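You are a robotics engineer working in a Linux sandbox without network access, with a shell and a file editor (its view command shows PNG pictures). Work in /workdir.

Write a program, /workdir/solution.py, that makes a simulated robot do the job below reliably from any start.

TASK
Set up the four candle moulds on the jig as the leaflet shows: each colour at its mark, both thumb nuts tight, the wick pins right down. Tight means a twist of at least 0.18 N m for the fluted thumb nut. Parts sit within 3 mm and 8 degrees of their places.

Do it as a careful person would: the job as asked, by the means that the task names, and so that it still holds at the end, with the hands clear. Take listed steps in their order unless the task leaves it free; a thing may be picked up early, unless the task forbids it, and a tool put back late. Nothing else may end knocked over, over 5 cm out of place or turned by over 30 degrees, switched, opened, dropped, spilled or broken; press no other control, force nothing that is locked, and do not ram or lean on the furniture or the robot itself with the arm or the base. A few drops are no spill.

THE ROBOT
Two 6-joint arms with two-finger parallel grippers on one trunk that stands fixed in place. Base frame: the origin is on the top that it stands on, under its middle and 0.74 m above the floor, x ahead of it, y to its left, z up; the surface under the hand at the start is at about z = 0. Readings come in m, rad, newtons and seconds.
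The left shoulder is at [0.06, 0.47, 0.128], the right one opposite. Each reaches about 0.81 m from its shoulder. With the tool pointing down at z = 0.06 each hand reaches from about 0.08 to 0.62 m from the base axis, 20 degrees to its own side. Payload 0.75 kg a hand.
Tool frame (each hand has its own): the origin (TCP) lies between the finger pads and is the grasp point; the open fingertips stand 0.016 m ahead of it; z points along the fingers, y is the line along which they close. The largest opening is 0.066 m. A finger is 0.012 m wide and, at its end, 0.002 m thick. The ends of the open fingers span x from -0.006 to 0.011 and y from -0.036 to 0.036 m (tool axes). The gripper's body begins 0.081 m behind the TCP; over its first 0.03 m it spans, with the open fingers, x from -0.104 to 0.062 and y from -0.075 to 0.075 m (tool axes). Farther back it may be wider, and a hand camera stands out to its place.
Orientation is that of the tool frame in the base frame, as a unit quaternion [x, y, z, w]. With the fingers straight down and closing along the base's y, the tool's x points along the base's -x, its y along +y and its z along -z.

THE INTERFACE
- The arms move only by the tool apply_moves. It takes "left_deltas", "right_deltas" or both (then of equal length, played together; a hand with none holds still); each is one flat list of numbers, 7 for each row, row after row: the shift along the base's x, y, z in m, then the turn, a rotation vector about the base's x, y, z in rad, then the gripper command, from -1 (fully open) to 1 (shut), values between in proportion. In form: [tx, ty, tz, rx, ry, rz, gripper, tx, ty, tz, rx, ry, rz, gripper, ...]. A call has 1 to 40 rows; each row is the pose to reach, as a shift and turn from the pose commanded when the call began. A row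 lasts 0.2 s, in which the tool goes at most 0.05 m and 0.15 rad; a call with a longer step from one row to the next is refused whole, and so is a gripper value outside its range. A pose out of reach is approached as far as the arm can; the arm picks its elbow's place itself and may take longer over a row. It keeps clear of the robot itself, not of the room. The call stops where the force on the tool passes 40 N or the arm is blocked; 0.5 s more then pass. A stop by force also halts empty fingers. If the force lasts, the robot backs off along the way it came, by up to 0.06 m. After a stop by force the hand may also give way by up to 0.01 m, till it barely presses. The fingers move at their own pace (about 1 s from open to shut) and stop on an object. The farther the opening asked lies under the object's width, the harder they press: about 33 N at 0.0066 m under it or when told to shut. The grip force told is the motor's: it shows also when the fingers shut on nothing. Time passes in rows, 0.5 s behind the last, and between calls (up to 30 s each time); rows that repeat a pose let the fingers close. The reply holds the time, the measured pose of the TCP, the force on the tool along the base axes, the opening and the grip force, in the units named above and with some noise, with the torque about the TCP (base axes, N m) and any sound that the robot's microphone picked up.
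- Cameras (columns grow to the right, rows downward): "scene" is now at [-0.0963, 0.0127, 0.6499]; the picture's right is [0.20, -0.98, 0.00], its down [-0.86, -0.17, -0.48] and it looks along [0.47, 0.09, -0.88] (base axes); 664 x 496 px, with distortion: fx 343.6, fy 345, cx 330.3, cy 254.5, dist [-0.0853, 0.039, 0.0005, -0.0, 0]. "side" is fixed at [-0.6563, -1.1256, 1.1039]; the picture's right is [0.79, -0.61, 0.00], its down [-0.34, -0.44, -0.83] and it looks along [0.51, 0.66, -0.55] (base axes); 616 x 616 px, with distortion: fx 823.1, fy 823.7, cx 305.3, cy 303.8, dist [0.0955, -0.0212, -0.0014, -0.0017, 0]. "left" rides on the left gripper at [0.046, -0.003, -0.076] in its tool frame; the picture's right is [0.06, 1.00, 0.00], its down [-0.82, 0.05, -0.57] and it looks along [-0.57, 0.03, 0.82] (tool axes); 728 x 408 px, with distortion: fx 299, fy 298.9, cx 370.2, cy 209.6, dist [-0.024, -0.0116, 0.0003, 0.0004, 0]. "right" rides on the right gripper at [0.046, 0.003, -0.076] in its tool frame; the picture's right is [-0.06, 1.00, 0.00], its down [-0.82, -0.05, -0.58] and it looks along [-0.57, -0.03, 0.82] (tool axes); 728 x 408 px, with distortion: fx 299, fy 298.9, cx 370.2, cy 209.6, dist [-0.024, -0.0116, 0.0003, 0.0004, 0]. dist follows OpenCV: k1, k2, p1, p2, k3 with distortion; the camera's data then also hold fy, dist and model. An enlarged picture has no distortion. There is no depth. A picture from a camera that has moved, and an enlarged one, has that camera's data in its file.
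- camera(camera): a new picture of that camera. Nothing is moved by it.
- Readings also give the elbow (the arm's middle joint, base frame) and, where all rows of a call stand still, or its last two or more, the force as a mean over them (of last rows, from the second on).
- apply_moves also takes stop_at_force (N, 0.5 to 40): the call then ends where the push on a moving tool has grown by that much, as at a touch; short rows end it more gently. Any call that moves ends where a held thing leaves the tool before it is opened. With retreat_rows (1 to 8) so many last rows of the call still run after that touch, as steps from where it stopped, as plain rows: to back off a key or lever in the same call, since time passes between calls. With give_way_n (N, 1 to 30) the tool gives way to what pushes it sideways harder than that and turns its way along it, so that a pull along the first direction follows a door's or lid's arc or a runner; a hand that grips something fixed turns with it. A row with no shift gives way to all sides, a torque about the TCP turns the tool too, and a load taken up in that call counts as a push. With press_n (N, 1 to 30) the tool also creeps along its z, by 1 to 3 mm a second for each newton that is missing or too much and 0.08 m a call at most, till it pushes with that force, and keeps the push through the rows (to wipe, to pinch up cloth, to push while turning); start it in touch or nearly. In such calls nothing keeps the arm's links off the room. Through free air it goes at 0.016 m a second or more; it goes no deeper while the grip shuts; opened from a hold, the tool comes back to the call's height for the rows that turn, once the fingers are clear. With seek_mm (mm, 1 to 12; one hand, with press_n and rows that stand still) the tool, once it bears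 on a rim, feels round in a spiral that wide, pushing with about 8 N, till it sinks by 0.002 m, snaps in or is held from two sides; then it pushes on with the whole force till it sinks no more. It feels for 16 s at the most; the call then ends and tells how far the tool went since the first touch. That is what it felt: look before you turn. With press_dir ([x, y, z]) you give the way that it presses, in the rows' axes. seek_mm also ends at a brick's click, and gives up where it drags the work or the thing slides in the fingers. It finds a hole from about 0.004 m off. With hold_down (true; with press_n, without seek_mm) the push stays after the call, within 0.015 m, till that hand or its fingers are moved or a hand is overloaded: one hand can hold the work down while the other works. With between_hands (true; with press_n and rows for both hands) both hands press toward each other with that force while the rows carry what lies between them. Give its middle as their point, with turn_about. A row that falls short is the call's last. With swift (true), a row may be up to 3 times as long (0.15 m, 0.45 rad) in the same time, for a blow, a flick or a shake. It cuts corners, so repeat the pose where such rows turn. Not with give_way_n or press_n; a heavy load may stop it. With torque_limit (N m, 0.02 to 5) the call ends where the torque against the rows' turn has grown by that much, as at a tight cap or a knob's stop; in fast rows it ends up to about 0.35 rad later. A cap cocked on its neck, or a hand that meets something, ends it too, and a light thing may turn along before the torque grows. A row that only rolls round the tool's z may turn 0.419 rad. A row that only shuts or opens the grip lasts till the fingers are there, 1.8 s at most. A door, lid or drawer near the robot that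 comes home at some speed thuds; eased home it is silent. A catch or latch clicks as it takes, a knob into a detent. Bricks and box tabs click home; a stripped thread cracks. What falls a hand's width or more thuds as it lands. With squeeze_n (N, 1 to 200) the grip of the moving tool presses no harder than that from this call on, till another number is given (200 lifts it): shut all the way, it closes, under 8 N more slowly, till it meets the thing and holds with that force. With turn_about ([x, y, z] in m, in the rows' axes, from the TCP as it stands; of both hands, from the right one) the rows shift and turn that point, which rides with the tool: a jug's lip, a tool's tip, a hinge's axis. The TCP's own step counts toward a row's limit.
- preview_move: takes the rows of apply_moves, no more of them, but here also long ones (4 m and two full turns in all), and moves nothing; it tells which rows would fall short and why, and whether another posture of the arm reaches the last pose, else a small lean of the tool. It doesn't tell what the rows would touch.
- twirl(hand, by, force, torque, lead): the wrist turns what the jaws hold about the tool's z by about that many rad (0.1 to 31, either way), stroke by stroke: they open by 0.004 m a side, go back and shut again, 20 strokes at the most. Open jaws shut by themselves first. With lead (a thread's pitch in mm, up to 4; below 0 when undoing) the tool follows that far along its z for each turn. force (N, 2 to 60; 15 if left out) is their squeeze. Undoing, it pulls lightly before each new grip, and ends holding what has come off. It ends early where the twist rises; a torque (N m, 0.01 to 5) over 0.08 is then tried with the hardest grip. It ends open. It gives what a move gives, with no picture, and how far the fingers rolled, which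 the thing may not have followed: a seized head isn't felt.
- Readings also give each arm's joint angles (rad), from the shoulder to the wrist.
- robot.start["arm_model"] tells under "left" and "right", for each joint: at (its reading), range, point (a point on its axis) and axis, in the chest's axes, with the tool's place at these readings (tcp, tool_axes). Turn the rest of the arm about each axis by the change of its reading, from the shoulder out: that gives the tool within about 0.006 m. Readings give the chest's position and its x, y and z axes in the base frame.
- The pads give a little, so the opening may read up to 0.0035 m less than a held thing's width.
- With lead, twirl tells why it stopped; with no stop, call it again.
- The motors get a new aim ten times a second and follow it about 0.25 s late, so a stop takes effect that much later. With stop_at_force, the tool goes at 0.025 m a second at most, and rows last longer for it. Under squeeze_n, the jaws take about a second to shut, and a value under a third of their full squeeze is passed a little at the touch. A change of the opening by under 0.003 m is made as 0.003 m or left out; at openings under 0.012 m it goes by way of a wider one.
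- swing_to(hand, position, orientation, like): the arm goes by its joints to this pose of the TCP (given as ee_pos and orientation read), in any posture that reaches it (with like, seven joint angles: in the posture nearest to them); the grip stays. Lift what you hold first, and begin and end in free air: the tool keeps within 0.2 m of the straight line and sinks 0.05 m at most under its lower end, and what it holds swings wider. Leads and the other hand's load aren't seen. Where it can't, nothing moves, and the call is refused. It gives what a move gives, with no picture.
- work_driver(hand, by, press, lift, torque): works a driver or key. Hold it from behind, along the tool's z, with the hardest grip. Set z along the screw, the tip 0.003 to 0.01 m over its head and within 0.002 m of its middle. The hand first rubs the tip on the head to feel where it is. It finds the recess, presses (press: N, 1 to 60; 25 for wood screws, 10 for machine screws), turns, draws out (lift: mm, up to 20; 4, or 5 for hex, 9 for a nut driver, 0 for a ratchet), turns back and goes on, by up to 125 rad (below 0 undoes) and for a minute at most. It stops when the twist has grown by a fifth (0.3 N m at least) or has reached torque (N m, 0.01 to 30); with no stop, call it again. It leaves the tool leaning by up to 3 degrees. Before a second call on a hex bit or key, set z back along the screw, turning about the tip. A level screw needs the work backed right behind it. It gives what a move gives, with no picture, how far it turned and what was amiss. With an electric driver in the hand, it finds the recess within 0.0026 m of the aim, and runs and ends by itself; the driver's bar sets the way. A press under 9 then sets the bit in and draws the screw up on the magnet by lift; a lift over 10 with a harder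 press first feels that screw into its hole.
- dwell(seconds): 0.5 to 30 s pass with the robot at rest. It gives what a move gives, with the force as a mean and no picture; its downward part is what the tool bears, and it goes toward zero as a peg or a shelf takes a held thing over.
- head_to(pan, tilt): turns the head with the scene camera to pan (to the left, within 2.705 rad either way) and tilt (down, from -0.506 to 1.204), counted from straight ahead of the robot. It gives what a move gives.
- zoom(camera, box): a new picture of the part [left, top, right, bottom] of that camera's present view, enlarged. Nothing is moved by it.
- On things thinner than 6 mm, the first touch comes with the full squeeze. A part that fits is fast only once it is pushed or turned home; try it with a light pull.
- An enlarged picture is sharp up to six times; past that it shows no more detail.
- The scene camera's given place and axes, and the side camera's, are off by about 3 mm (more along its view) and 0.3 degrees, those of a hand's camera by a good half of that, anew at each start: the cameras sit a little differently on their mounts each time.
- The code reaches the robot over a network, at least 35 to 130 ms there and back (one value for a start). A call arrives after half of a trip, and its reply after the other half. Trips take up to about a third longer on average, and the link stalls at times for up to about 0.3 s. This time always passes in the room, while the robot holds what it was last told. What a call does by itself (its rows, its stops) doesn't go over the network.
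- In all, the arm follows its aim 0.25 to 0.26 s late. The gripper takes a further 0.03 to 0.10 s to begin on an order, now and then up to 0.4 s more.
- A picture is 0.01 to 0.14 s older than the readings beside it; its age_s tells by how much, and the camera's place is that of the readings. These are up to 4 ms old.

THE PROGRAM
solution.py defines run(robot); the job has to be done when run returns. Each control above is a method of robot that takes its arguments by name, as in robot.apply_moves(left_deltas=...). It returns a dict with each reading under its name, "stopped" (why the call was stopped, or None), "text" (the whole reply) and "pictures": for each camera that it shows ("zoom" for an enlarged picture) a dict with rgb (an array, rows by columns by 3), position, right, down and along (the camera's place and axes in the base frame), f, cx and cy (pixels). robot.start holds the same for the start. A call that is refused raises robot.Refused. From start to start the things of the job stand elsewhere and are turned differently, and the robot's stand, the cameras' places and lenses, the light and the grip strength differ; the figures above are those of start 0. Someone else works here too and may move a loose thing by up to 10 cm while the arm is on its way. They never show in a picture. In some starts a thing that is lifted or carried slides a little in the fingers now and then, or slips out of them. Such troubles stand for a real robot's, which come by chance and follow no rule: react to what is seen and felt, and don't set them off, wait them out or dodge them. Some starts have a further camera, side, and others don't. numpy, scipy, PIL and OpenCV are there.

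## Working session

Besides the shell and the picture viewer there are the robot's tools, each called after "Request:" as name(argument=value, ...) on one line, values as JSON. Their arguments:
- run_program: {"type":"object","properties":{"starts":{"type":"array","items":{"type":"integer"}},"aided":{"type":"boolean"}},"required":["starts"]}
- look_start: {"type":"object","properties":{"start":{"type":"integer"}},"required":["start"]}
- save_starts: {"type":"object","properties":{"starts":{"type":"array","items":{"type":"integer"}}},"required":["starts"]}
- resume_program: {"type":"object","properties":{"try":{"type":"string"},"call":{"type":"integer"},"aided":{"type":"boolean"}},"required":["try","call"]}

Start 0 reads:
t: 0.0
left_ee_pos: [0.3498, 0.3244, 0.2714]
left_orientation: [0.001, 1.0, 0.003, -0.004]
left_contact_force: [0.0, -0.2, -0.5]
left_torque: [0.0, -0.01, -0.01]
left_width: 0.066
left_grip_force: 0.2
left_joint angles: [0.466, -0.101, 0.0, 1.545, 0.0, 1.71, 0.464]
left_elbow: [0.086, 0.457, 0.4331]
right_ee_pos: [0.2892, -0.0286, 0.2695]
right_orientation: [0.0, 1.0, -0.005, -0.003]
right_contact_force: [0.3, 0.8, 0.3]
right_torque: [-0.05, 0.0, 0.01]
right_width: 0.066
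right_grip_force: 0.0
right_joint angles: [1.093, 0.73, 0.0, 0.29, 0.0, 2.135, 1.091]
right_elbow: [0.172, -0.2529, 0.3121]
chest position: [0.0002, -0.0001, 0.128]
chest axes: [[1.0, -0.0004, 0.0], [0.0004, 1.0, 0.0], [0.0, 0.0, 1.0]]
head pan, tilt: [0.197, 1.073]
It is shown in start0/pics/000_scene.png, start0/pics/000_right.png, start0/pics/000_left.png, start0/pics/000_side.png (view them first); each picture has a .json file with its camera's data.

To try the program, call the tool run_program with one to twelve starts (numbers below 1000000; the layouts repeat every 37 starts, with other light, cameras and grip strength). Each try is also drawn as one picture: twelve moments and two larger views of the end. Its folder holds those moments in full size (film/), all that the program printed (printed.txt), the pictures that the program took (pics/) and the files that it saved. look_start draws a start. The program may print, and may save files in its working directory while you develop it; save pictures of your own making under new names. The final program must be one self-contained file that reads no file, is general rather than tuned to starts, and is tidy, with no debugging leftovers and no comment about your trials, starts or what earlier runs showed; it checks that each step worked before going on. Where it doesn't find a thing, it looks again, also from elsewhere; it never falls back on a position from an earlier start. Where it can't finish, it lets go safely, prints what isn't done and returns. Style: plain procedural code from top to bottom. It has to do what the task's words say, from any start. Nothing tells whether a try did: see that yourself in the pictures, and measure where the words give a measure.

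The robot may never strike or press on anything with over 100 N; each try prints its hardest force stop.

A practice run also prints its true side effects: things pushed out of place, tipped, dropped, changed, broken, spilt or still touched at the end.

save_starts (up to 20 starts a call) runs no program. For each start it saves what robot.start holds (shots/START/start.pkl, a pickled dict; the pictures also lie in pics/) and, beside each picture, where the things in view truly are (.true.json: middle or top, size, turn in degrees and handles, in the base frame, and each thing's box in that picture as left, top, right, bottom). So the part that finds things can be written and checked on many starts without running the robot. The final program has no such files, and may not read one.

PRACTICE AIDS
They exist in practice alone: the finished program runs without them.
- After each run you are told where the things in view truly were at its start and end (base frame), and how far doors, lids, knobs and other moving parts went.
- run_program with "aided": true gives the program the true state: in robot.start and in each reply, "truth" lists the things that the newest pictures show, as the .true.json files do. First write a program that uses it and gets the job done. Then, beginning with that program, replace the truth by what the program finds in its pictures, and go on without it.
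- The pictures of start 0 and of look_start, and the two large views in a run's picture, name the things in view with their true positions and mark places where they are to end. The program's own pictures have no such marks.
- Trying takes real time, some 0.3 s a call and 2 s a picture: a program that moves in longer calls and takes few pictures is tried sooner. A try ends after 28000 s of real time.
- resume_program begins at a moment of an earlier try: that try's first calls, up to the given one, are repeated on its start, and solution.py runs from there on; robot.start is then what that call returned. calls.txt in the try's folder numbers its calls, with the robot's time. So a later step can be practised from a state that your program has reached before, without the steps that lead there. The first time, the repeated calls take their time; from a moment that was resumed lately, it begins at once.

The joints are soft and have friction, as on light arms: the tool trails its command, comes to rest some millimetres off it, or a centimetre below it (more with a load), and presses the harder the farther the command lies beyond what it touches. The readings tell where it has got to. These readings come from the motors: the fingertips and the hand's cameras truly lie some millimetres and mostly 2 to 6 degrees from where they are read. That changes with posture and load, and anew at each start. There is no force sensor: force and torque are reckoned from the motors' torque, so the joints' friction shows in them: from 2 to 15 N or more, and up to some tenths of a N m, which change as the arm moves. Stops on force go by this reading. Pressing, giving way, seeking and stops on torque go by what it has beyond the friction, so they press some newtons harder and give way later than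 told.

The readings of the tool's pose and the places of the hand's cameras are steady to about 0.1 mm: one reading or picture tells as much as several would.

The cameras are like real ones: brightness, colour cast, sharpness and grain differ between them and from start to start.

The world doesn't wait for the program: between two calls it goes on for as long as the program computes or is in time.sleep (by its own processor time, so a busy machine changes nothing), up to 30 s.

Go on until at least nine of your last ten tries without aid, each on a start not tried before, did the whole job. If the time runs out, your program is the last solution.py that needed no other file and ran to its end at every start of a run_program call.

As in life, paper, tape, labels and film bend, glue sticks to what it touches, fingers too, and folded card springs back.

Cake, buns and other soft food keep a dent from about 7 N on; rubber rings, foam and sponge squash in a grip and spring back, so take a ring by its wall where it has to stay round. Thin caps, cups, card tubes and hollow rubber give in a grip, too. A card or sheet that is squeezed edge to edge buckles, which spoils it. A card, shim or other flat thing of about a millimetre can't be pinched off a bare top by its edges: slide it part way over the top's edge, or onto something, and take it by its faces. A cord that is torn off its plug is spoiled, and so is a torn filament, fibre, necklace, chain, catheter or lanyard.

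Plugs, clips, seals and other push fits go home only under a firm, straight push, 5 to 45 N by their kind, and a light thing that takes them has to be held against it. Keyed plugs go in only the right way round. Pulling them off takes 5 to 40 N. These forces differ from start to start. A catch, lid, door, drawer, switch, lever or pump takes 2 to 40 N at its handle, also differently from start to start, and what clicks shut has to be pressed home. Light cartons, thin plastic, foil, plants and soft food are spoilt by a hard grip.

```bash
cd /workdir; ls -laR . | head -60; cat start0/pics/*.json; nproc; free -g; python3 -c "import cv2, scipy, numpy; print(cv2.__version__, scipy.__version__, numpy.__version__)"
```

```text
.:
total 16
drwxr-xr-x  4 agent agent 4096 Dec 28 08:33 .
drwxr-xr-x 22 root  root  4096 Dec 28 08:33 ..
drwxr-xr-x  2 agent agent 4096 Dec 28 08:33 pics
drwxr-xr-x  3 agent agent 4096 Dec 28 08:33 start0

./pics:
total 8
drwxr-xr-x 2 agent agent 4096 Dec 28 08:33 .
drwxr-xr-x 4 agent agent 4096 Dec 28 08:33 ..

./start0:
total 12
drwxr-xr-x 3 agent agent 4096 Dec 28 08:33 .
drwxr-xr-x 4 agent agent 4096 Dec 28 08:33 ..
drwxr-xr-x 2 agent agent 4096 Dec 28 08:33 pics

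./start0/pics:
total 1872
drwxr-xr-x 2 agent agent   4096 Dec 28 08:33 .
drwxr-xr-x 3 agent agent   4096 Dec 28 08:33 ..
-rw-r--r-- 1 agent agent    275 Jan  1  1970 000_left.json
-rw-r--r-- 1 agent agent 340593 Jan  1  1970 000_left.png
-rw-r--r-- 1 agent agent    275 Jan  1  1970 000_right.json
-rw-r--r-- 1 agent agent 416143 Jan  1  1970 000_right.png
-rw-r--r-- 1 agent agent    273 Jan  1  1970 000_scene.json
-rw-r--r-- 1 agent agent 526649 Jan  1  1970 000_scene.png
-rw-r--r-- 1 agent agent    280 Jan  1  1970 000_side.json
-rw-r--r-- 1 agent agent 600658 Jan  1  1970 000_side.png
{"position": [0.3036, 0.3222, 0.348], "right": [-0.0588, 0.9983, 0.0067], "down": [0.8213, 0.0446, 0.5687], "along": [0.5675, 0.0388, -0.8225], "f": 299.0, "cx": 370.2, "cy": 209.6, "fy": 298.9, "dist": [-0.024, -0.0116, 0.0003, 0.0004, 0], "model": "radial", "age_s": 0.107}{"position": [0.2418, -0.026, 0.3469], "right": [0.0591, 0.9982, -0.0095], "down": [0.819, -0.0431, 0.5722], "along": [0.5707, -0.0415, -0.82], "f": 299.0, "cx": 370.2, "cy": 209.6, "fy": 298.9, "dist": [-0.024, -0.0116, 0.0003, 0.0004, 0], "model": "radial", "age_s": 0.098}{"position": [-0.0963, 0.0127, 0.6499], "right": [0.195, -0.9808, 0.0], "down": [-0.8616, -0.1713, -0.4778], "along": [0.4686, 0.0932, -0.8785], "f": 343.6, "cx": 330.3, "cy": 254.5, "fy": 345.0, "dist": [-0.0853, 0.039, 0.0005, -0.0, 0], "model": "radial", "age_s": 0.109}{"position": [-0.6563, -1.1256, 1.1039], "right": [0.7914, -0.6113, 0.0], "down": [-0.3374, -0.4368, -0.8339], "along": [0.5098, 0.6599, -0.5519], "f": 823.1, "cx": 305.3, "cy": 303.8, "fy": 823.7, "dist": [0.0955, -0.0212, -0.0014, -0.0017, 0], "model": "radial", "age_s": 0.086}2
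               total        used        free      shared  buff/cache   available
Mem:               3           0           3           0           0           3
Swap:              0           0           0
4.12.0 1.16.1 2.3.5
```

View /workdir/start0/pics/000_scene.png

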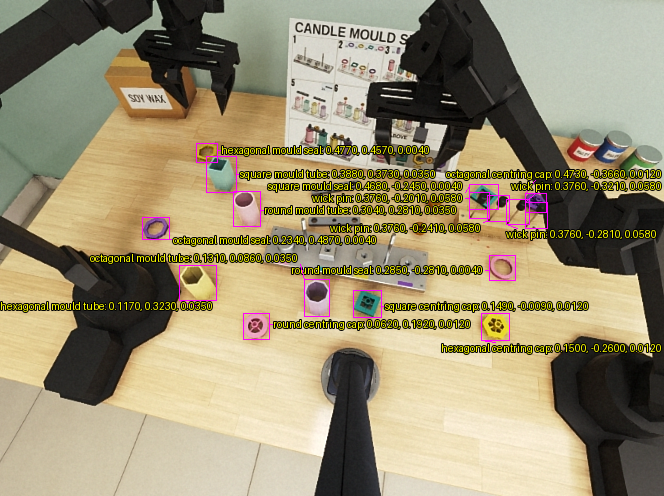

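View /workdir/start0/pics/000_right.png

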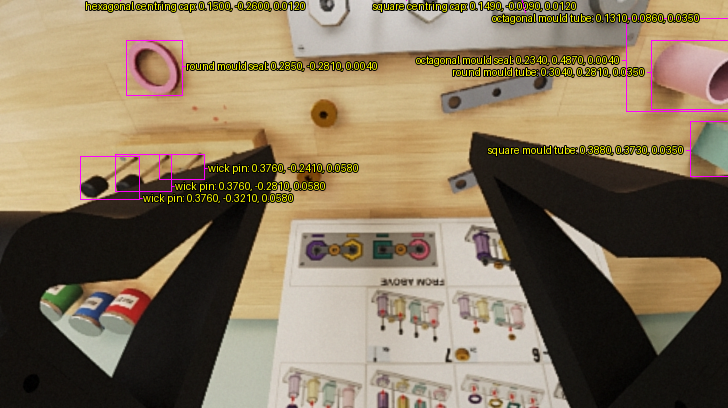

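View /workdir/start0/pics/000_left.png

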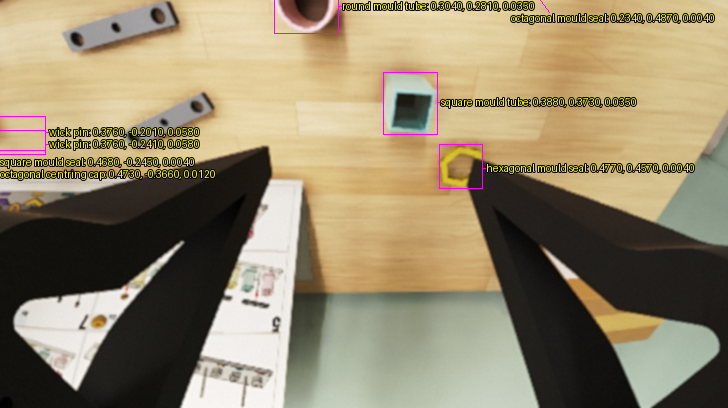

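View /workdir/start0/pics/000_side.png

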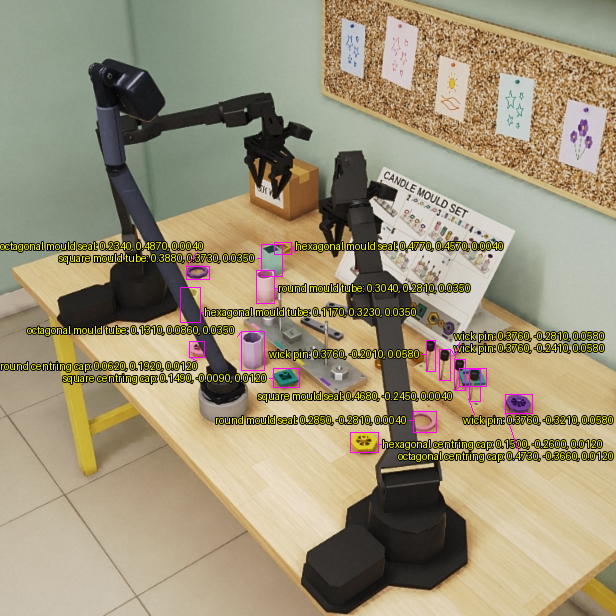

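Request:
save_starts(starts=[0,1,2,3,4,5,6,7,8,9,10,11,12,13,14,15,16,17,18,19])

```text
shots/0: start.pkl, pics/000_scene.true.json, pics/000_right.true.json, pics/000_left.true.json, pics/000_side.true.json
shots/1: start.pkl, pics/000_scene.true.json, pics/000_right.true.json, pics/000_left.true.json, pics/000_side.true.json
shots/2: start.pkl, pics/000_scene.true.json, pics/000_right.true.json, pics/000_left.true.json, pics/000_side.true.json
shots/3: start.pkl, pics/000_scene.true.json, pics/000_right.true.json, pics/000_left.true.json, pics/000_side.true.json
shots/4: start.pkl, pics/000_scene.true.json, pics/000_right.true.json, pics/000_left.true.json, pics/000_side.true.json
shots/5: start.pkl, pics/000_scene.true.json, pics/000_right.true.json, pics/000_left.true.json, pics/000_side.true.json
shots/6: start.pkl, pics/000_scene.true.json, pics/000_right.true.json, pics/000_left.true.json, pics/000_side.true.json
shots/7: start.pkl, pics/000_scene.true.json, pics/000_right.true.json, pics/000_left.true.json, pics/000_side.true.json
shots/8: start.pkl, pics/000_scene.true.json, pics/000_right.true.json, pics/000_left.true.json, pics/000_side.true.json
shots/9: start.pkl, pics/000_scene.true.json, pics/000_right.true.json, pics/000_left.true.json, pics/000_side.true.json
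shots/10: start.pkl, pics/000_scene.true.json, pics/000_right.true.json, pics/000_left.true.json, pics/000_side.true.json
shots/11: start.pkl, pics/000_scene.true.json, pics/000_right.true.json, pics/000_left.true.json, pics/000_side.true.json
shots/12: start.pkl, pics/000_scene.true.json, pics/000_right.true.json, pics/000_left.true.json, pics/000_side.true.json
shots/13: start.pkl, pics/000_scene.true.json, pics/000_right.true.json, pics/000_left.true.json, pics/000_side.true.json
shots/14: start.pkl, pics/000_scene.true.json, pics/000_right.true.json, pics/000_left.true.json, pics/000_side.true.json
shots/15: start.pkl, pics/000_scene.true.json, pics/000_right.true.json, pics/000_left.true.json, pics/000_side.true.json
shots/16: start.pkl, pics/000_scene.true.json, pics/000_right.true.json, pics/000_left.true.json, pics/000_side.true.json
shots/17: start.pkl, pics/000_scene.true.json, pics/000_right.true.json, pics/000_left.true.json, pics/000_side.true.json
shots/18: start.pkl, pics/000_scene.true.json, pics/000_right.true.json, pics/000_left.true.json, pics/000_side.true.json
shots/19: start.pkl, pics/000_scene.true.json, pics/000_right.true.json, pics/000_left.true.json, pics/000_side.true.json
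```

```bash
cd /workdir; ls -R shots | head -40; cat shots/0/pics/*scene.true.json
```

```text
shots:
0
1
10
11
12
13
14
15
16
17
18
19
2
3
4
5
6
7
8
9

shots/0:
pics
start.pkl

shots/0/pics:
000_left.json
000_left.png
000_left.true.json
000_right.json
000_right.png
000_right.true.json
000_scene.json
000_scene.png
000_scene.true.json
000_side.json
000_side.png
000_side.true.json

{"time_s": 0.0, "things": [{"name": "round mould seal", "centre": [0.285, -0.281, 0.004], "size": [0.053, 0.053, 0.008], "yaw": 40.0, "tilt": 0, "foot_top_z": [0.0, 0.008], "box": [489, 255, 515, 280]}, {"name": "round mould tube", "centre": [0.304, 0.281, 0.035], "size": [0.044, 0.044, 0.07], "yaw": -120.0, "tilt": 0, "foot_top_z": [0.0, 0.07], "box": [233, 191, 260, 226]}, {"name": "round centring cap", "centre": [0.062, 0.192, 0.012], "size": [0.047, 0.047, 0.023], "yaw": 61.0, "tilt": 0, "foot_top_z": [0.0, 0.023], "box": [243, 313, 269, 339]}, {"name": "wick pin", "centre": [0.376, -0.201, 0.058], "size": [0.018, 0.018, 0.108], "yaw": -90.0, "tilt": 2, "foot_top_z": [0.004, 0.113], "box": [469, 192, 489, 218]}, {"name": "square mould seal", "centre": [0.468, -0.245, 0.004], "size": [0.048, 0.048, 0.008], "yaw": -125.0, "tilt": 0, "foot_top_z": [0.0, 0.008], "box": [469, 184, 498, 209]}, {"name": "square mould tube", "centre": [0.388, 0.373, 0.035], "size": [0.039, 0.039, 0.07], "yaw": -93.0, "tilt": 0, "foot_top_z": [0.0, 0.07], "box": [206, 156, 236, 192]}, {"name": "square centring cap", "centre": [0.149, -0.009, 0.012], "size": [0.042, 0.042, 0.023], "yaw": -102.0, "tilt": 0, "foot_top_z": [0.0, 0.023], "box": [353, 290, 381, 317]}, {"name": "wick pin", "centre": [0.376, -0.241, 0.058], "size": [0.018, 0.018, 0.108], "yaw": -90.0, "tilt": 2, "foot_top_z": [0.004, 0.113], "box": [487, 195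, 509, 221]}, {"name": "hexagonal mould seal", "centre": [0.477, 0.457, 0.004], "size": [0.052, 0.06, 0.008], "yaw": -72.0, "tilt": 0, "foot_top_z": [0.0, 0.008], "box": [196, 143, 217, 162]}, {"name": "hexagonal mould tube", "centre": [0.117, 0.323, 0.035], "size": [0.043, 0.049, 0.07], "yaw": -162.0, "tilt": 0, "foot_top_z": [0.0, 0.07], "box": [179, 265, 216, 300]}, {"name": "hexagonal centring cap", "centre": [0.15, -0.26, 0.012], "size": [0.046, 0.053, 0.023], "yaw": 178.0, "tilt": 0, "foot_top_z": [0.0, 0.023], "box": [481, 313, 509, 340]}, {"name": "wick pin", "centre": [0.376, -0.281, 0.058], "size": [0.018, 0.018, 0.108], "yaw": -90.0, "tilt": 2, "foot_top_z": [0.004, 0.113], "box": [506, 199, 529, 224]}, {"name": "octagonal mould seal", "centre": [0.234, 0.487, 0.004], "size": [0.053, 0.053, 0.008], "yaw": 46.0, "tilt": 0, "foot_top_z": [0.0, 0.008], "box": [142, 217, 169, 239]}, {"name": "octagonal mould tube", "centre": [0.131, 0.086, 0.035], "size": [0.044, 0.044, 0.07], "yaw": 87.0, "tilt": 0, "foot_top_z": [0.0, 0.07], "box": [304, 279, 329, 316]}, {"name": "octagonal centring cap", "centre": [0.473, -0.366, 0.012], "size": [0.047, 0.047, 0.023], "yaw": -22.0, "tilt": 0, "foot_top_z": [0.0, 0.023], "box": [525, 193, 546, 212]}, {"name": "wick pin", "centre": [0.376, -0.321, 0.058], "size": [0.018, 0.018, 0.108], "yaw": -90.0, "tilt": 2, "foot_top_z": [0.004, 0.113], "box": [525, 202, 547, 228]}]}
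```

```bash
cd /workdir; python3 -c "
import pickle, numpy as np
d=pickle.load(open('shots/0/start.pkl','rb'))
for k,v in d.items():
    if k=='pictures':
        for c,p in v.items(): print(c,{kk:(vv.shape if kk=='rgb' else vv) for kk,vv in p.items()})
    else: print(k,':',v)
"
python3 -c "
import cv2, numpy as np
for g in range(2):
  ims=[cv2.imread(f'shots/{i}/pics/000_scene.png') for i in range(g*6,g*6+6)]
  print([i.shape for i in ims])
  ims=[cv2.resize(i,(664,496)) for i in ims]
  cv2.imwrite(f'pics/m{g}.png',np.vstack([np.hstack(ims[:3]),np.hstack(ims[3:])]))
"
```

```text
stopped : None
text : t: 0.0
left_ee_pos: [0.3498, 0.3244, 0.2714]
left_orientation: [0.001, 1.0, 0.003, -0.004]
left_contact_force: [0.0, -0.2, -0.5]
left_torque: [0.0, -0.01, -0.01]
left_width: 0.066
left_grip_force: 0.2
left_joint angles: [0.466, -0.101, 0.0, 1.545, 0.0, 1.71, 0.464]
left_elbow: [0.086, 0.457, 0.4331]
right_ee_pos: [0.2892, -0.0286, 0.2695]
right_orientation: [0.0, 1.0, -0.005, -0.003]
right_contact_force: [0.3, 0.8, 0.3]
right_torque: [-0.05, 0.0, 0.01]
right_width: 0.066
right_grip_force: 0.0
right_joint angles: [1.093, 0.73, 0.0, 0.29, 0.0, 2.135, 1.091]
right_elbow: [0.172, -0.2529, 0.3121]
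chest position: [0.0002, -0.0001, 0.128]
chest axes: [[1.0, -0.0004, 0.0], [0.0004, 1.0, 0.0], [0.0, 0.0, 1.0]]
head pan, tilt: [0.197, 1.073]
t : 0.0
left_ee_pos : [0.3498, 0.3244, 0.2714]
left_orientation : [0.001, 1.0, 0.003, -0.004]
left_contact_force : [0.0, -0.2, -0.5]
left_torque : [0.0, -0.01, -0.01]
left_width : 0.066
left_grip_force : 0.2
left_joint angles : [0.466, -0.101, 0.0, 1.545, 0.0, 1.71, 0.464]
left_elbow : [0.086, 0.457, 0.4331]
right_ee_pos : [0.2892, -0.0286, 0.2695]
right_orientation : [0.0, 1.0, -0.005, -0.003]
right_contact_force : [0.3, 0.8, 0.3]
right_torque : [-0.05, 0.0, 0.01]
right_width : 0.066
right_grip_force : 0.0
right_joint angles : [1.093, 0.73, 0.0, 0.29, 0.0, 2.135, 1.091]
right_elbow : [0.172, -0.2529, 0.3121]
chest position : [0.0002, -0.0001, 0.128]
chest axes : [[1.0, -0.0004, 0.0], [0.0004, 1.0, 0.0], [0.0, 0.0, 1.0]]
head pan, tilt : [0.197, 1.073]
scene {'position': array([-0.0963,  0.0127,  0.6499]), 'right': array([ 0.195 , -0.9808,  0.    ]), 'down': array([-0.8616, -0.1713, -0.4778]), 'along': array([ 0.4686,  0.0932, -0.8785]), 'f': 343.6, 'cx': 330.3, 'cy': 254.5, 'fy': 345.0, 'dist': array([-0.0853,  0.039 ,  0.0005, -0.    ,  0.    ]), 'model': 'radial', 'age_s': 0.109, 'rgb': (496, 664, 3)}
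right {'position': array([ 0.2418, -0.026 ,  0.3469]), 'right': array([ 0.0591,  0.9982, -0.0095]), 'down': array([ 0.819 , -0.0431,  0.5722]), 'along': array([ 0.5707, -0.0415, -0.82  ]), 'f': 299.0, 'cx': 370.2, 'cy': 209.6, 'fy': 298.9, 'dist': array([-0.024 , -0.0116,  0.0003,  0.0004,  0.    ]), 'model': 'radial', 'age_s': 0.098, 'rgb': (408, 728, 3)}
left {'position': array([0.3036, 0.3222, 0.348 ]), 'right': array([-0.0588,  0.9983,  0.0067]), 'down': array([0.8213, 0.0446, 0.5687]), 'along': array([ 0.5675,  0.0388, -0.8225]), 'f': 299.0, 'cx': 370.2, 'cy': 209.6, 'fy': 298.9, 'dist': array([-0.024 , -0.0116,  0.0003,  0.0004,  0.    ]), 'model': 'radial', 'age_s': 0.107, 'rgb': (408, 728, 3)}
side {'position': array([-0.6563, -1.1256,  1.1039]), 'right': array([ 0.7914, -0.6113,  0.    ]), 'down': array([-0.3374, -0.4368, -0.8339]), 'along': array([ 0.5098,  0.6599, -0.5519]), 'f': 823.1, 'cx': 305.3, 'cy': 303.8, 'fy': 823.7, 'dist': array([ 0.0955, -0.0212, -0.0014, -0.0017,  0.    ]), 'model': 'radial', 'age_s': 0.086, 'rgb': (616, 616, 3)}
arm_model : {'left': {'at': [0.46583, -0.1021, 0.0, 1.54392, 0.0, 1.71042, 0.46426], 'range': [[-3.05433, 3.05433], [-1.81514, 1.22173], [0.0, 0.0], [0.03491, 3.10669], [-3.05433, 3.05433], [-1.8326, 2.19911], [-3.05433, 3.05433]], 'point': [[0.06, 0.47, -0.048], [0.06, 0.47, 0.0], [0.06, 0.47, 0.0], [0.0856, 0.4571, 0.3045], [0.2628, 0.368, 0.3303], [0.3514, 0.3235, 0.3431], [0.3504, 0.324, 0.2384]], 'axis': [[0.0, 0.0, -1.0], [0.4492, 0.8934, 0.0], [0.0, 0.0, 0.0], [0.4492, 0.8934, 0.0], [-0.886, 0.4454, -0.1286], [0.4492, 0.8934, 0.0], [0.0095, -0.0048, 0.9999]], 'slides': [False, False, False, False, False, False, False], 'tcp': [0.3496, 0.3244, 0.1434], 'tool_axes': [[-1.0, 0.0007, 0.0087], [0.0007, 1.0, 0.0048], [-0.0087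, 0.0048, -1.0]]}, 'right': {'at': [1.09205, 0.72937, 0.0, 0.28938, 0.00035, 2.13489, 1.09066], 'range': [[-3.05433, 3.05433], [-1.81514, 1.22173], [0.0, 0.0], [0.03491, 3.10669], [-3.05433, 3.05433], [-1.8326, 2.19911], [-3.05433, 3.05433]], 'point': [[0.06, -0.47, -0.048], [0.06, -0.47, 0.0], [0.06, -0.47, 0.0], [0.1725, -0.2531, 0.184], [0.251, -0.102, 0.2889], [0.2902, -0.0264, 0.3413], [0.2896, -0.0275, 0.2366]], 'axis': [[0.0, 0.0, 1.0], [-0.8876, 0.4607, 0.0], [0.0, 0.0, 0.0], [-0.8876, 0.4607, 0.0], [0.3922, 0.7558, 0.5244], [-0.8877, 0.4605, 0.0003], [-0.0058, -0.0107, -0.9999]], 'slides': [False, False, False, False, False, False, False], 'tcp': [0.2891, -0.0286, 0.1416], 'tool_axes': [[-1.0, -0.0008, 0.005], [-0.0009, 0.9999, -0.0107], [-0.005, -0.0107, -0.9999]]}}
[(496, 664, 3), (496, 664, 3), (496, 664, 3), (496, 664, 3), (496, 664, 3), (496, 664, 3)]
[(496, 664, 3), (496, 664, 3), (496, 664, 3), (496, 664, 3), (496, 664, 3), (496, 664, 3)]
```

View /workdir/pics/m0.png

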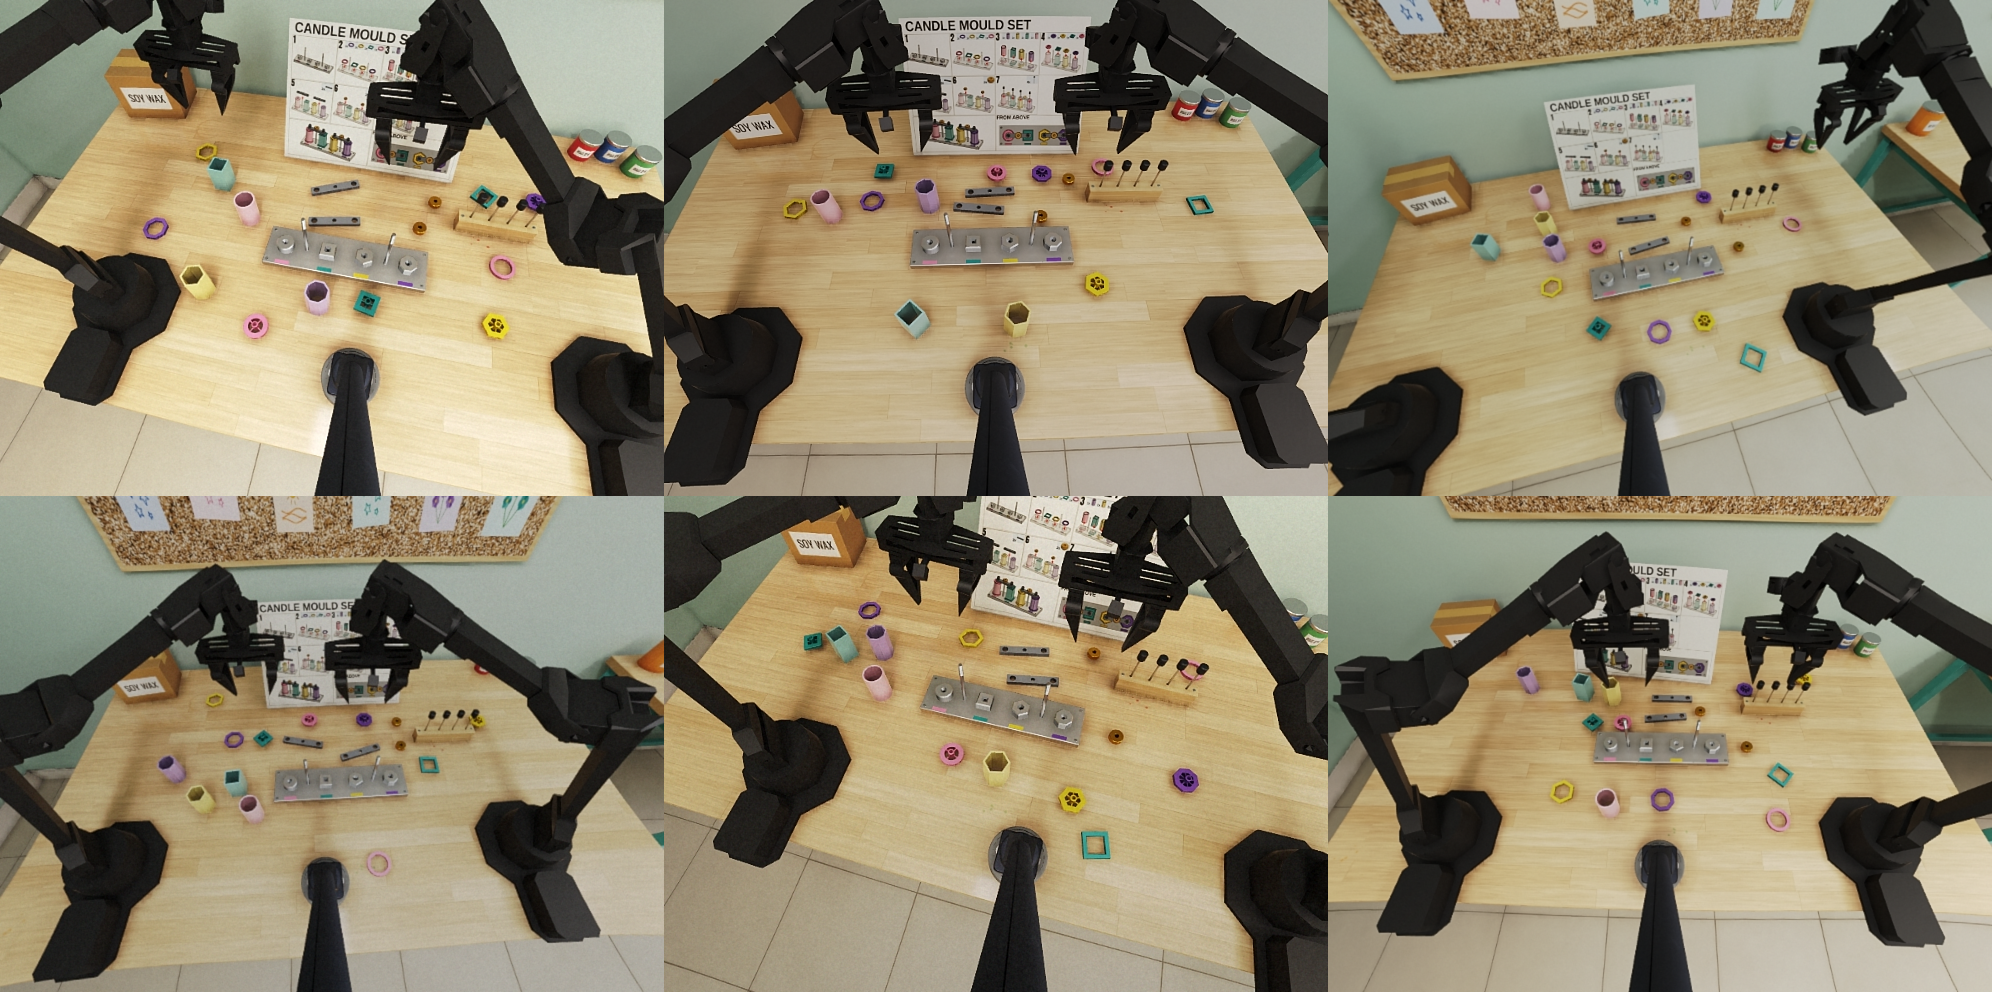

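View /workdir/pics/m1.png

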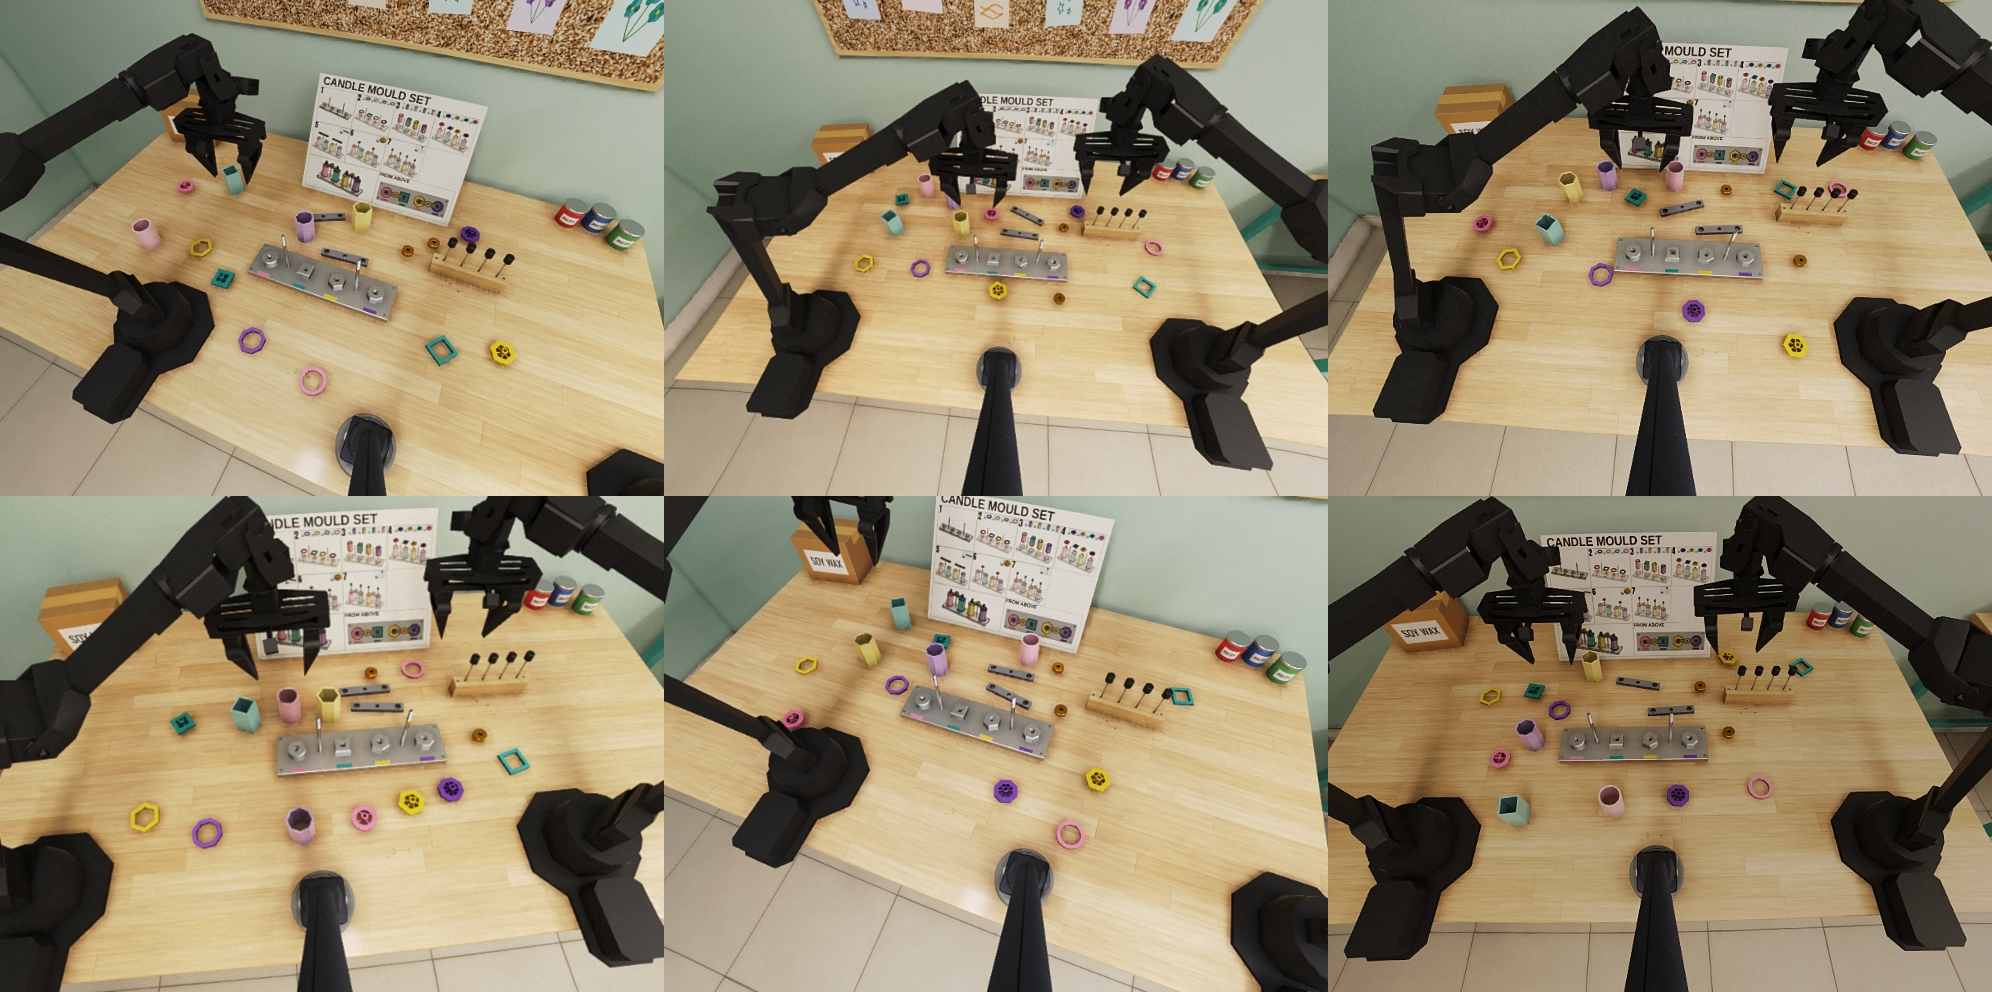

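```bash
cd /workdir; cat > solution.py <<'EOF'
import numpy as np, cv2, pickle
def proj(p, X):
    d=np.array(X)-p['position']
    x=d@p['right']/(d@p['along']); y=d@p['down']/(d@p['along'])
    k=p.get('dist',[0]*5); r=x*x+y*y; s=1+k[0]*r+k[1]*r*r
    return p['cx']+p['f']*x*s, p['cy']+p.get('fy',p['f'])*y*s
def run(robot):
    s=robot.start
    print({k:v for k,v in s.items() if k in('truth',)})
    print([m for m in dir(robot) if not m.startswith('_')])
    L=np.array([0.3,0.45,0.27])-s['left_ee_pos']; R=np.array([0.25,-0.45,0.27])-s['right_ee_pos']
    n=14
    r=robot.apply_moves(left_deltas=[float(v) for i in range(n) for v in list(L*(i+1)/n)+[0,0,0,-1]], right_deltas=[float(v) for i in range(n) for v in list(R*(i+1)/n)+[0,0,0,-1]])
    print(r['text']); print(r.keys(), r['pictures'].keys())
    r=robot.camera(camera='scene'); print(r['text'])
    p=r['pictures']['scene']
    for box in [(280,10,480,190),(285,30,385,105),(370,35,470,110),(280,75,380,150),(360,80,460,155),(280,110,380,185),(365,115,465,190),(255,205,355,280),(340,215,440,290),(300,165,450,245),(445,175,555,255),(230,270,390,350),(135,135,270,245)]:
        r=robot.zoom(camera='scene',box=list(box))
        z=r['pictures']['zoom']
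        print(box,{k:(v.shape if k=='rgb' else v) for k,v in z.items()})
    print(r['text'])
EOF
```

```text
(no output)
```

Request:
run_program(starts=[0], aided=true)

```text
start 0: the program ran to its end; ended at 6 s after 15 calls; force stops 0; side effects: none; picture: runs/002_start0/film.png
truly, at the start (base frame, m): round mould seal middle [0.285, -0.281, 0.004], turned 40.0 degrees; round mould tube middle [0.304, 0.281, 0.035], turned -120.0 degrees; round centring cap middle [0.062, 0.192, 0.012], turned 61.0 degrees; wick pin middle [0.376, -0.201, 0.058], turned -90.0 degrees; square mould seal middle [0.468, -0.245, 0.004], turned -125.0 degrees; square mould tube middle [0.388, 0.373, 0.035], turned -93.0 degrees; square centring cap middle [0.149, -0.009, 0.012], turned -102.0 degrees; wick pin middle [0.376, -0.241, 0.058], turned -90.0 degrees; hexagonal mould seal middle [0.477, 0.457, 0.004], turned -72.0 degrees; hexagonal mould tube middle [0.117, 0.323, 0.035], turned -162.0 degrees; hexagonal centring cap middle [0.15, -0.26, 0.012], turned 178.0 degrees; wick pin middle [0.376, -0.281, 0.058], turned -90.0 degrees; octagonal mould seal middle [0.234, 0.487, 0.004], turned 46.0 degrees; octagonal mould tube middle [0.131, 0.086, 0.035], turned 87.0 degrees; octagonal centring cap middle [0.473, -0.366, 0.012], turned -22.0 degrees; wick pin middle [0.376, -0.321, 0.058], turned -90.0 degrees
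truly, at the end (base frame, m): round mould seal middle [0.285, -0.281, 0.004], turned 40.0 degrees; round mould tube middle [0.304, 0.281, 0.035], turned -120.0 degrees; round centring cap middle [0.062, 0.192, 0.012], turned 61.0 degrees; wick pin middle [0.376, -0.201, 0.058], turned -90.0 degrees; square mould seal middle [0.468, -0.245, 0.004], turned -125.0 degrees; square mould tube middle [0.388, 0.373, 0.035], turned -93.0 degrees; square centring cap middle [0.149, -0.009, 0.012], turned -102.0 degrees; wick pin middle [0.376, -0.241, 0.058], turned -90.0 degrees; hexagonal mould seal middle [0.477, 0.457, 0.004], turned -72.0 degrees; hexagonal mould tube middle [0.117, 0.323, 0.035], turned -162.0 degrees; hexagonal centring cap middle [0.15, -0.26, 0.012], turned 178.0 degrees; wick pin middle [0.376, -0.281, 0.058], turned -90.0 degrees; octagonal mould seal middle [0.234, 0.487, 0.004], turned 46.0 degrees; octagonal mould tube middle [0.131, 0.086, 0.035], turned 87.0 degrees; octagonal centring cap middle [0.473, -0.366, 0.012], turned -22.0 degrees; wick pin middle [0.376, -0.321, 0.058], turned -90.0 degrees
 array([ 0.1954, -0.9807,  0.    ]), 'down': array([-0.8616, -0.1716, -0.4778]), 'along': array([ 0.4686,  0.0933, -0.8785]), 'f': 2159.0, 'cx': -182.0, 'cy': 1125.7, 'age_s': 0.086, 'rgb': (498, 664, 3)}
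(280, 110, 380, 185) {'position': array([-0.0963,  0.0127,  0.6499]), 'right': array([ 0.1954, -0.9807,  0.    ]), 'down': array([-0.8616, -0.1716, -0.4778]), 'along': array([ 0.4686,  0.0933, -0.8785]), 'f': 2226.3, 'cx': 333.8, 'cy': 948.2, 'age_s': 0.116, 'rgb': (498, 664, 3)}
(365, 115, 465, 190) {'position': array([-0.0963,  0.0127,  0.6499]), 'right': array([ 0.1954, -0.9807,  0.    ]), 'down': array([-0.8616, -0.1716, -0.4778]), 'along': array([ 0.4686,  0.0933, -0.8785]), 'f': 2194.6, 'cx': -220.5, 'cy': 909.9, 'age_s': 0.114, 'rgb': (498, 664, 3)}
(255, 205, 355, 280) {'position': array([-0.0963,  0.0127,  0.6499]), 'right': array([ 0.1954, -0.9807,  0.    ]), 'down': array([-0.8616, -0.1716, -0.4778]), 'along': array([ 0.4686,  0.0933, -0.8785]), 'f': 2270.0, 'cx': 500.3, 'cy': 328.5, 'age_s': 0.098, 'rgb': (498, 664, 3)}
(340, 215, 440, 290) {'position': array([-0.0963,  0.0127,  0.6499]), 'right': array([ 0.1954, -0.9807,  0.    ]), 'down': array([-0.8616, -0.1716, -0.4778]), 'along': array([ 0.4686,  0.0933, -0.8785]), 'f': 2256.5, 'cx': -63.7, 'cy': 262.4, 'age_s': 0.085, 'rgb': (498, 664, 3)}
(300, 165, 450, 245) {'position': array([-0.0963,  0.0127,  0.6499]), 'right': array([ 0.1954, -0.9807,  0.    ]), 'down': array([-0.8616, -0.1716, -0.4778]), 'along': array([ 0.4686,  0.0933, -0.8785]), 'f': 1500.1, 'cx': 133.1, 'cy': 467.3, 'age_s': 0.102, 'rgb': (498, 664, 3)}
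(445, 175, 555, 255) {'position': array([-0.0963,  0.0127,  0.6499]), 'right': array([ 0.1954, -0.9807,  0.    ]), 'down': array([-0.8616, -0.1716, -0.4778]), 'along': array([ 0.4686,  0.0933, -0.8785]), 'f': 1953.5, 'cx': -658.3, 'cy': 480.6, 'age_s': 0.109, 'rgb': (498, 664, 3)}
(230, 270, 390, 350) {'position': array([-0.0963,  0.0127,  0.6499]), 'right': array([ 0.1954, -0.9807,  0.    ]), 'down': array([-0.8616, -0.1716, -0.4778]), 'along': array([ 0.4686,  0.0933, -0.8785]), 'f': 1409.6, 'cx': 416.8, 'cy': 19.7, 'age_s': 0.106, 'rgb': (498, 664, 3)}
(135, 135, 270, 245) {'position': array([-0.0963,  0.0127,  0.6499]), 'right': array([ 0.1954, -0.9807,  0.    ]), 'down': array([-0.8616, -0.1716, -0.4778]), 'along': array([ 0.4686,  0.0933, -0.8785]), 'f': 1507.2, 'cx': 907.2, 'cy': 539.6, 'age_s': 0.103, 'rgb': (498, 664, 3)}
4.39 times; it has an f, cx and cy of its own
```

```bash
cd /workdir; ls runs/002_start0 runs/002_start0/*/; head -c 6000 runs/002_start0/printed.txt | tail -c 2500; cat runs/002_start0/calls.txt
```

```text
runs/002_start0:
calls.txt
film
film.png
pics
printed.txt
solution.py

runs/002_start0/film/:
00_0s.png
01_0s.png
02_0s.png
03_4s.png
04_4s.png
05_4s.png
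06_4s.png
07_4s.png
08_4s.png
09_6s.png
10_6s.png
11_6s.png

runs/002_start0/pics/:
000_left.json
000_left.png
000_right.json
000_right.png
000_scene.json
000_scene.png
000_side.json
000_side.png
002_scene.json
002_scene.png
003_zoom.json
003_zoom.png
004_zoom.json
004_zoom.png
005_zoom.json
005_zoom.png
006_zoom.json
006_zoom.png
007_zoom.json
007_zoom.png
008_zoom.json
008_zoom.png
009_zoom.json
009_zoom.png
010_zoom.json
010_zoom.png
011_zoom.json
011_zoom.png
012_zoom.json
012_zoom.png
013_zoom.json
013_zoom.png
014_zoom.json
014_zoom.png
015_zoom.json
015_zoom.png
', 'right_torque', 'right_width', 'right_grip_force', 'right_joint angles', 'right_elbow', "left joints allow a turn about the tool's z of", "right joints allow a turn about the tool's z of", 'chest position', 'chest axes', 'head pan, tilt', 'truth', 'pictures']) dict_keys([])
taken
(280, 10, 480, 190) {'position': array([-0.0963,  0.0127,  0.6499]), 'right': array([ 0.1954, -0.9807,  0.    ]), 'down': array([-0.8616, -0.1716, -0.4778]), 'along': array([ 0.4686,  0.0933, -0.8785]), 'f': 900.4, 'cx': 195.3, 'cy': 666.9, 'age_s': 0.101, 'rgb': (498, 664, 3)}
(285, 30, 385, 105) {'position': array([-0.0963,  0.0127,  0.6499]), 'right': array([ 0.1954, -0.9807,  0.    ]), 'down': array([-0.8616, -0.1716, -0.4778]), 'along': array([ 0.4686,  0.0933, -0.8785]), 'f': 2140.4, 'cx': 301.5, 'cy': 1440.0, 'age_s': 0.085, 'rgb': (498, 664, 3)}
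(370, 35, 470, 110) {'position': array([-0.0963,  0.0127,  0.6499]), 'right': array([ 0.1954, -0.9807,  0.    ]), 'down': array([-0.8616, -0.1716, -0.4778]), 'along': array([ 0.4686,  0.0933, -0.8785]), 'f': 2106.5, 'cx': -237.3, 'cy': 1394.6, 'age_s': 0.092, 'rgb': (498, 664, 3)}
(280, 75, 380, 150) {'position': array([-0.0963,  0.0127,  0.6499]), 'right': array([ 0.1954, -0.9807,  0.    ]), 'down': array([-0.8616, -0.1716, -0.4778]), 'along': array([ 0.4686,  0.0933, -0.8785]), 'f': 2192.1, 'cx': 333.8, 'cy': 1167.6, 'age_s': 0.112, 'rgb': (498, 664, 3)}
(360, 80, 460, 155) {'position': array([-0.0963,  0.0127,  0.6499]), 'right': array([ 0.1954, -0.9807,  0.    ]), 'down': array([-0.8616, -0.1716, -0.4778]), 'along': array([ 0.4686,  0.0933, -0.8785]), 'f': 2159.0, 'cx': -182.0, 'cy': 1125.7, 'age_s': 0.086, 'rgb': (498, 664, 3)}
(280, 110, 380, 185) {'position': array([-0.0963,  0.0127,  0.6499]), 'right': array([ 0.1954, -0.9807,  0.    ]), 'down': array([-0.8616, -0.1716, -0.4778]), 'along': array([ 0.4686,  0.0933, -0.8785]), 'f': 2226.3, 'cx': 333.8, 'cy': 948.2, 'age_s': 0.116, 'rgb': (498, 664, 3)}
(365, 115, 465, 190) {'position': array([-0.0963,  0.0127,  0.6499]), 'right': array([ 0.1954, -0.9807,  0.    ]), 'down': array([-0.8616, -0.1716, -0.4778]), 'along': array([ 0.4686,  0.0933, -0.8785]), 'f': 2194.6, 'cx': -220.5, 'cy': 909.9, 'age_s': 0.114, 'rgb': (498, 664, 3)}
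(255, 205, 355, 280) {'position': array([-0.0963,  0.0127,  0.6499]), 'right': array([ 0.1954, -0.9807,  0.    ]), 'down': array([-0.8616, -0.1716, -0.4778]), 'along': array([ 0.4686,  0.0933, -0.8785]), 'f': 2270.0, 'cx': 500.3, 'cy': 328.5, 'age_1 3.5 s apply_moves
2 3.6 s camera
3 3.8 s zoom
4 4.0 s zoom
5 4.1 s zoom
6 4.2 s zoom
7 4.4 s zoom
8 4.5 s zoom
9 4.6 s zoom
10 4.8 s zoom
11 4.9 s zoom
12 5.0 s zoom
13 5.2 s zoom
14 5.3 s zoom
15 5.4 s zoom
```

```bash
cd /workdir; cat > mont.py <<'EOF'
import sys, cv2, numpy as np
def mont(files, out, cols=3, w=None, label=True):
    ims=[cv2.imread(f) if isinstance(f,str) else f for f in files]
    if w: ims=[cv2.resize(i,(w,int(i.shape[0]*w/i.shape[1])),interpolation=cv2.INTER_AREA) for i in ims]
    H=max(i.shape[0] for i in ims); W=max(i.shape[1] for i in ims)
    rows=(len(ims)+cols-1)//cols
    o=np.zeros((rows*H,cols*W,3),np.uint8)
    for k,i in enumerate(ims):
        i=i.copy()
        if label and isinstance(files[k],str): cv2.putText(i,files[k].split('/')[-1][:-4],(3,14),0,0.5,(0,0,255),1,cv2.LINE_AA)
        o[k//cols*H:k//cols*H+i.shape[0],k%cols*W:k%cols*W+i.shape[1]]=i
    cv2.imwrite(out,o)
if __name__=='__main__':
    mont(sys.argv[4:],sys.argv[1],int(sys.argv[2]),int(sys.argv[3]) or None)
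EOF
P=runs/002_start0/pics; python3 mont.py pics/a.png 3 0 $P/00[4-9]_zoom.png;  python3 mont.py pics/b.png 3 0 $P/01[0-5]_zoom.png; grep -n -A22 '^t: 3' runs/002_start0/printed.txt | cut -c1-300; grep -n "apply_moves'" runs/002_start0/printed.txt
```

```text
3:t: 3.5
4-left_ee_pos: [0.303, 0.4485, 0.2697]
5-left_orientation: [0.0, 1.0, 0.001, -0.008]
6-left_contact_force: [9.4, -1.5, 5.4]
7-left_torque: [0.03, -0.35, 0.04]
8-left_width: 0.066
9-left_grip_force: 0.1
10-left_joint angles: [0.087, -0.361, 0.0, 1.799, 0.0, 1.719, 0.086]
11-left_elbow: [0.0101, 0.4739, 0.4301]
12-right_ee_pos: [0.253, -0.4498, 0.2776]
13-right_orientation: [-0.002, 1.0, 0.003, -0.003]
14-right_contact_force: [9.4, 1.0, 5.9]
15-right_torque: [-0.02, -0.36, -0.07]
16-right_width: 0.066
17-right_grip_force: 0.0
18-right_joint angles: [0.098, -0.525, 0.0, 1.895, 0.007, 1.778, 0.096]
19-right_elbow: [-0.038, -0.4799, 0.4181]
20-left joints allow a turn about the tool's z of: [3.142, -2.967]
21-right joints allow a turn about the tool's z of: [2.967, -3.142]
22-chest position: [0.0002, -0.0001, 0.128]
23-chest axes: [[1.0, 0.0, 0.0], [0.0, 1.0, 0.0], [0.0, 0.0, 1.0]]
24-head pan, tilt: [0.197, 1.073]
25-dict_keys(['stopped', 'text', 't', 'left_ee_pos', 'left_orientation', 'left_contact_force', 'left_torque', 'left_width', 'left_grip_force', 'left_joint angles', 'left_elbow', 'right_ee_pos', 'right_orientation', 'right_contact_force', 'right_torque', 'right_width', 'right_grip_force', 'right_join
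```

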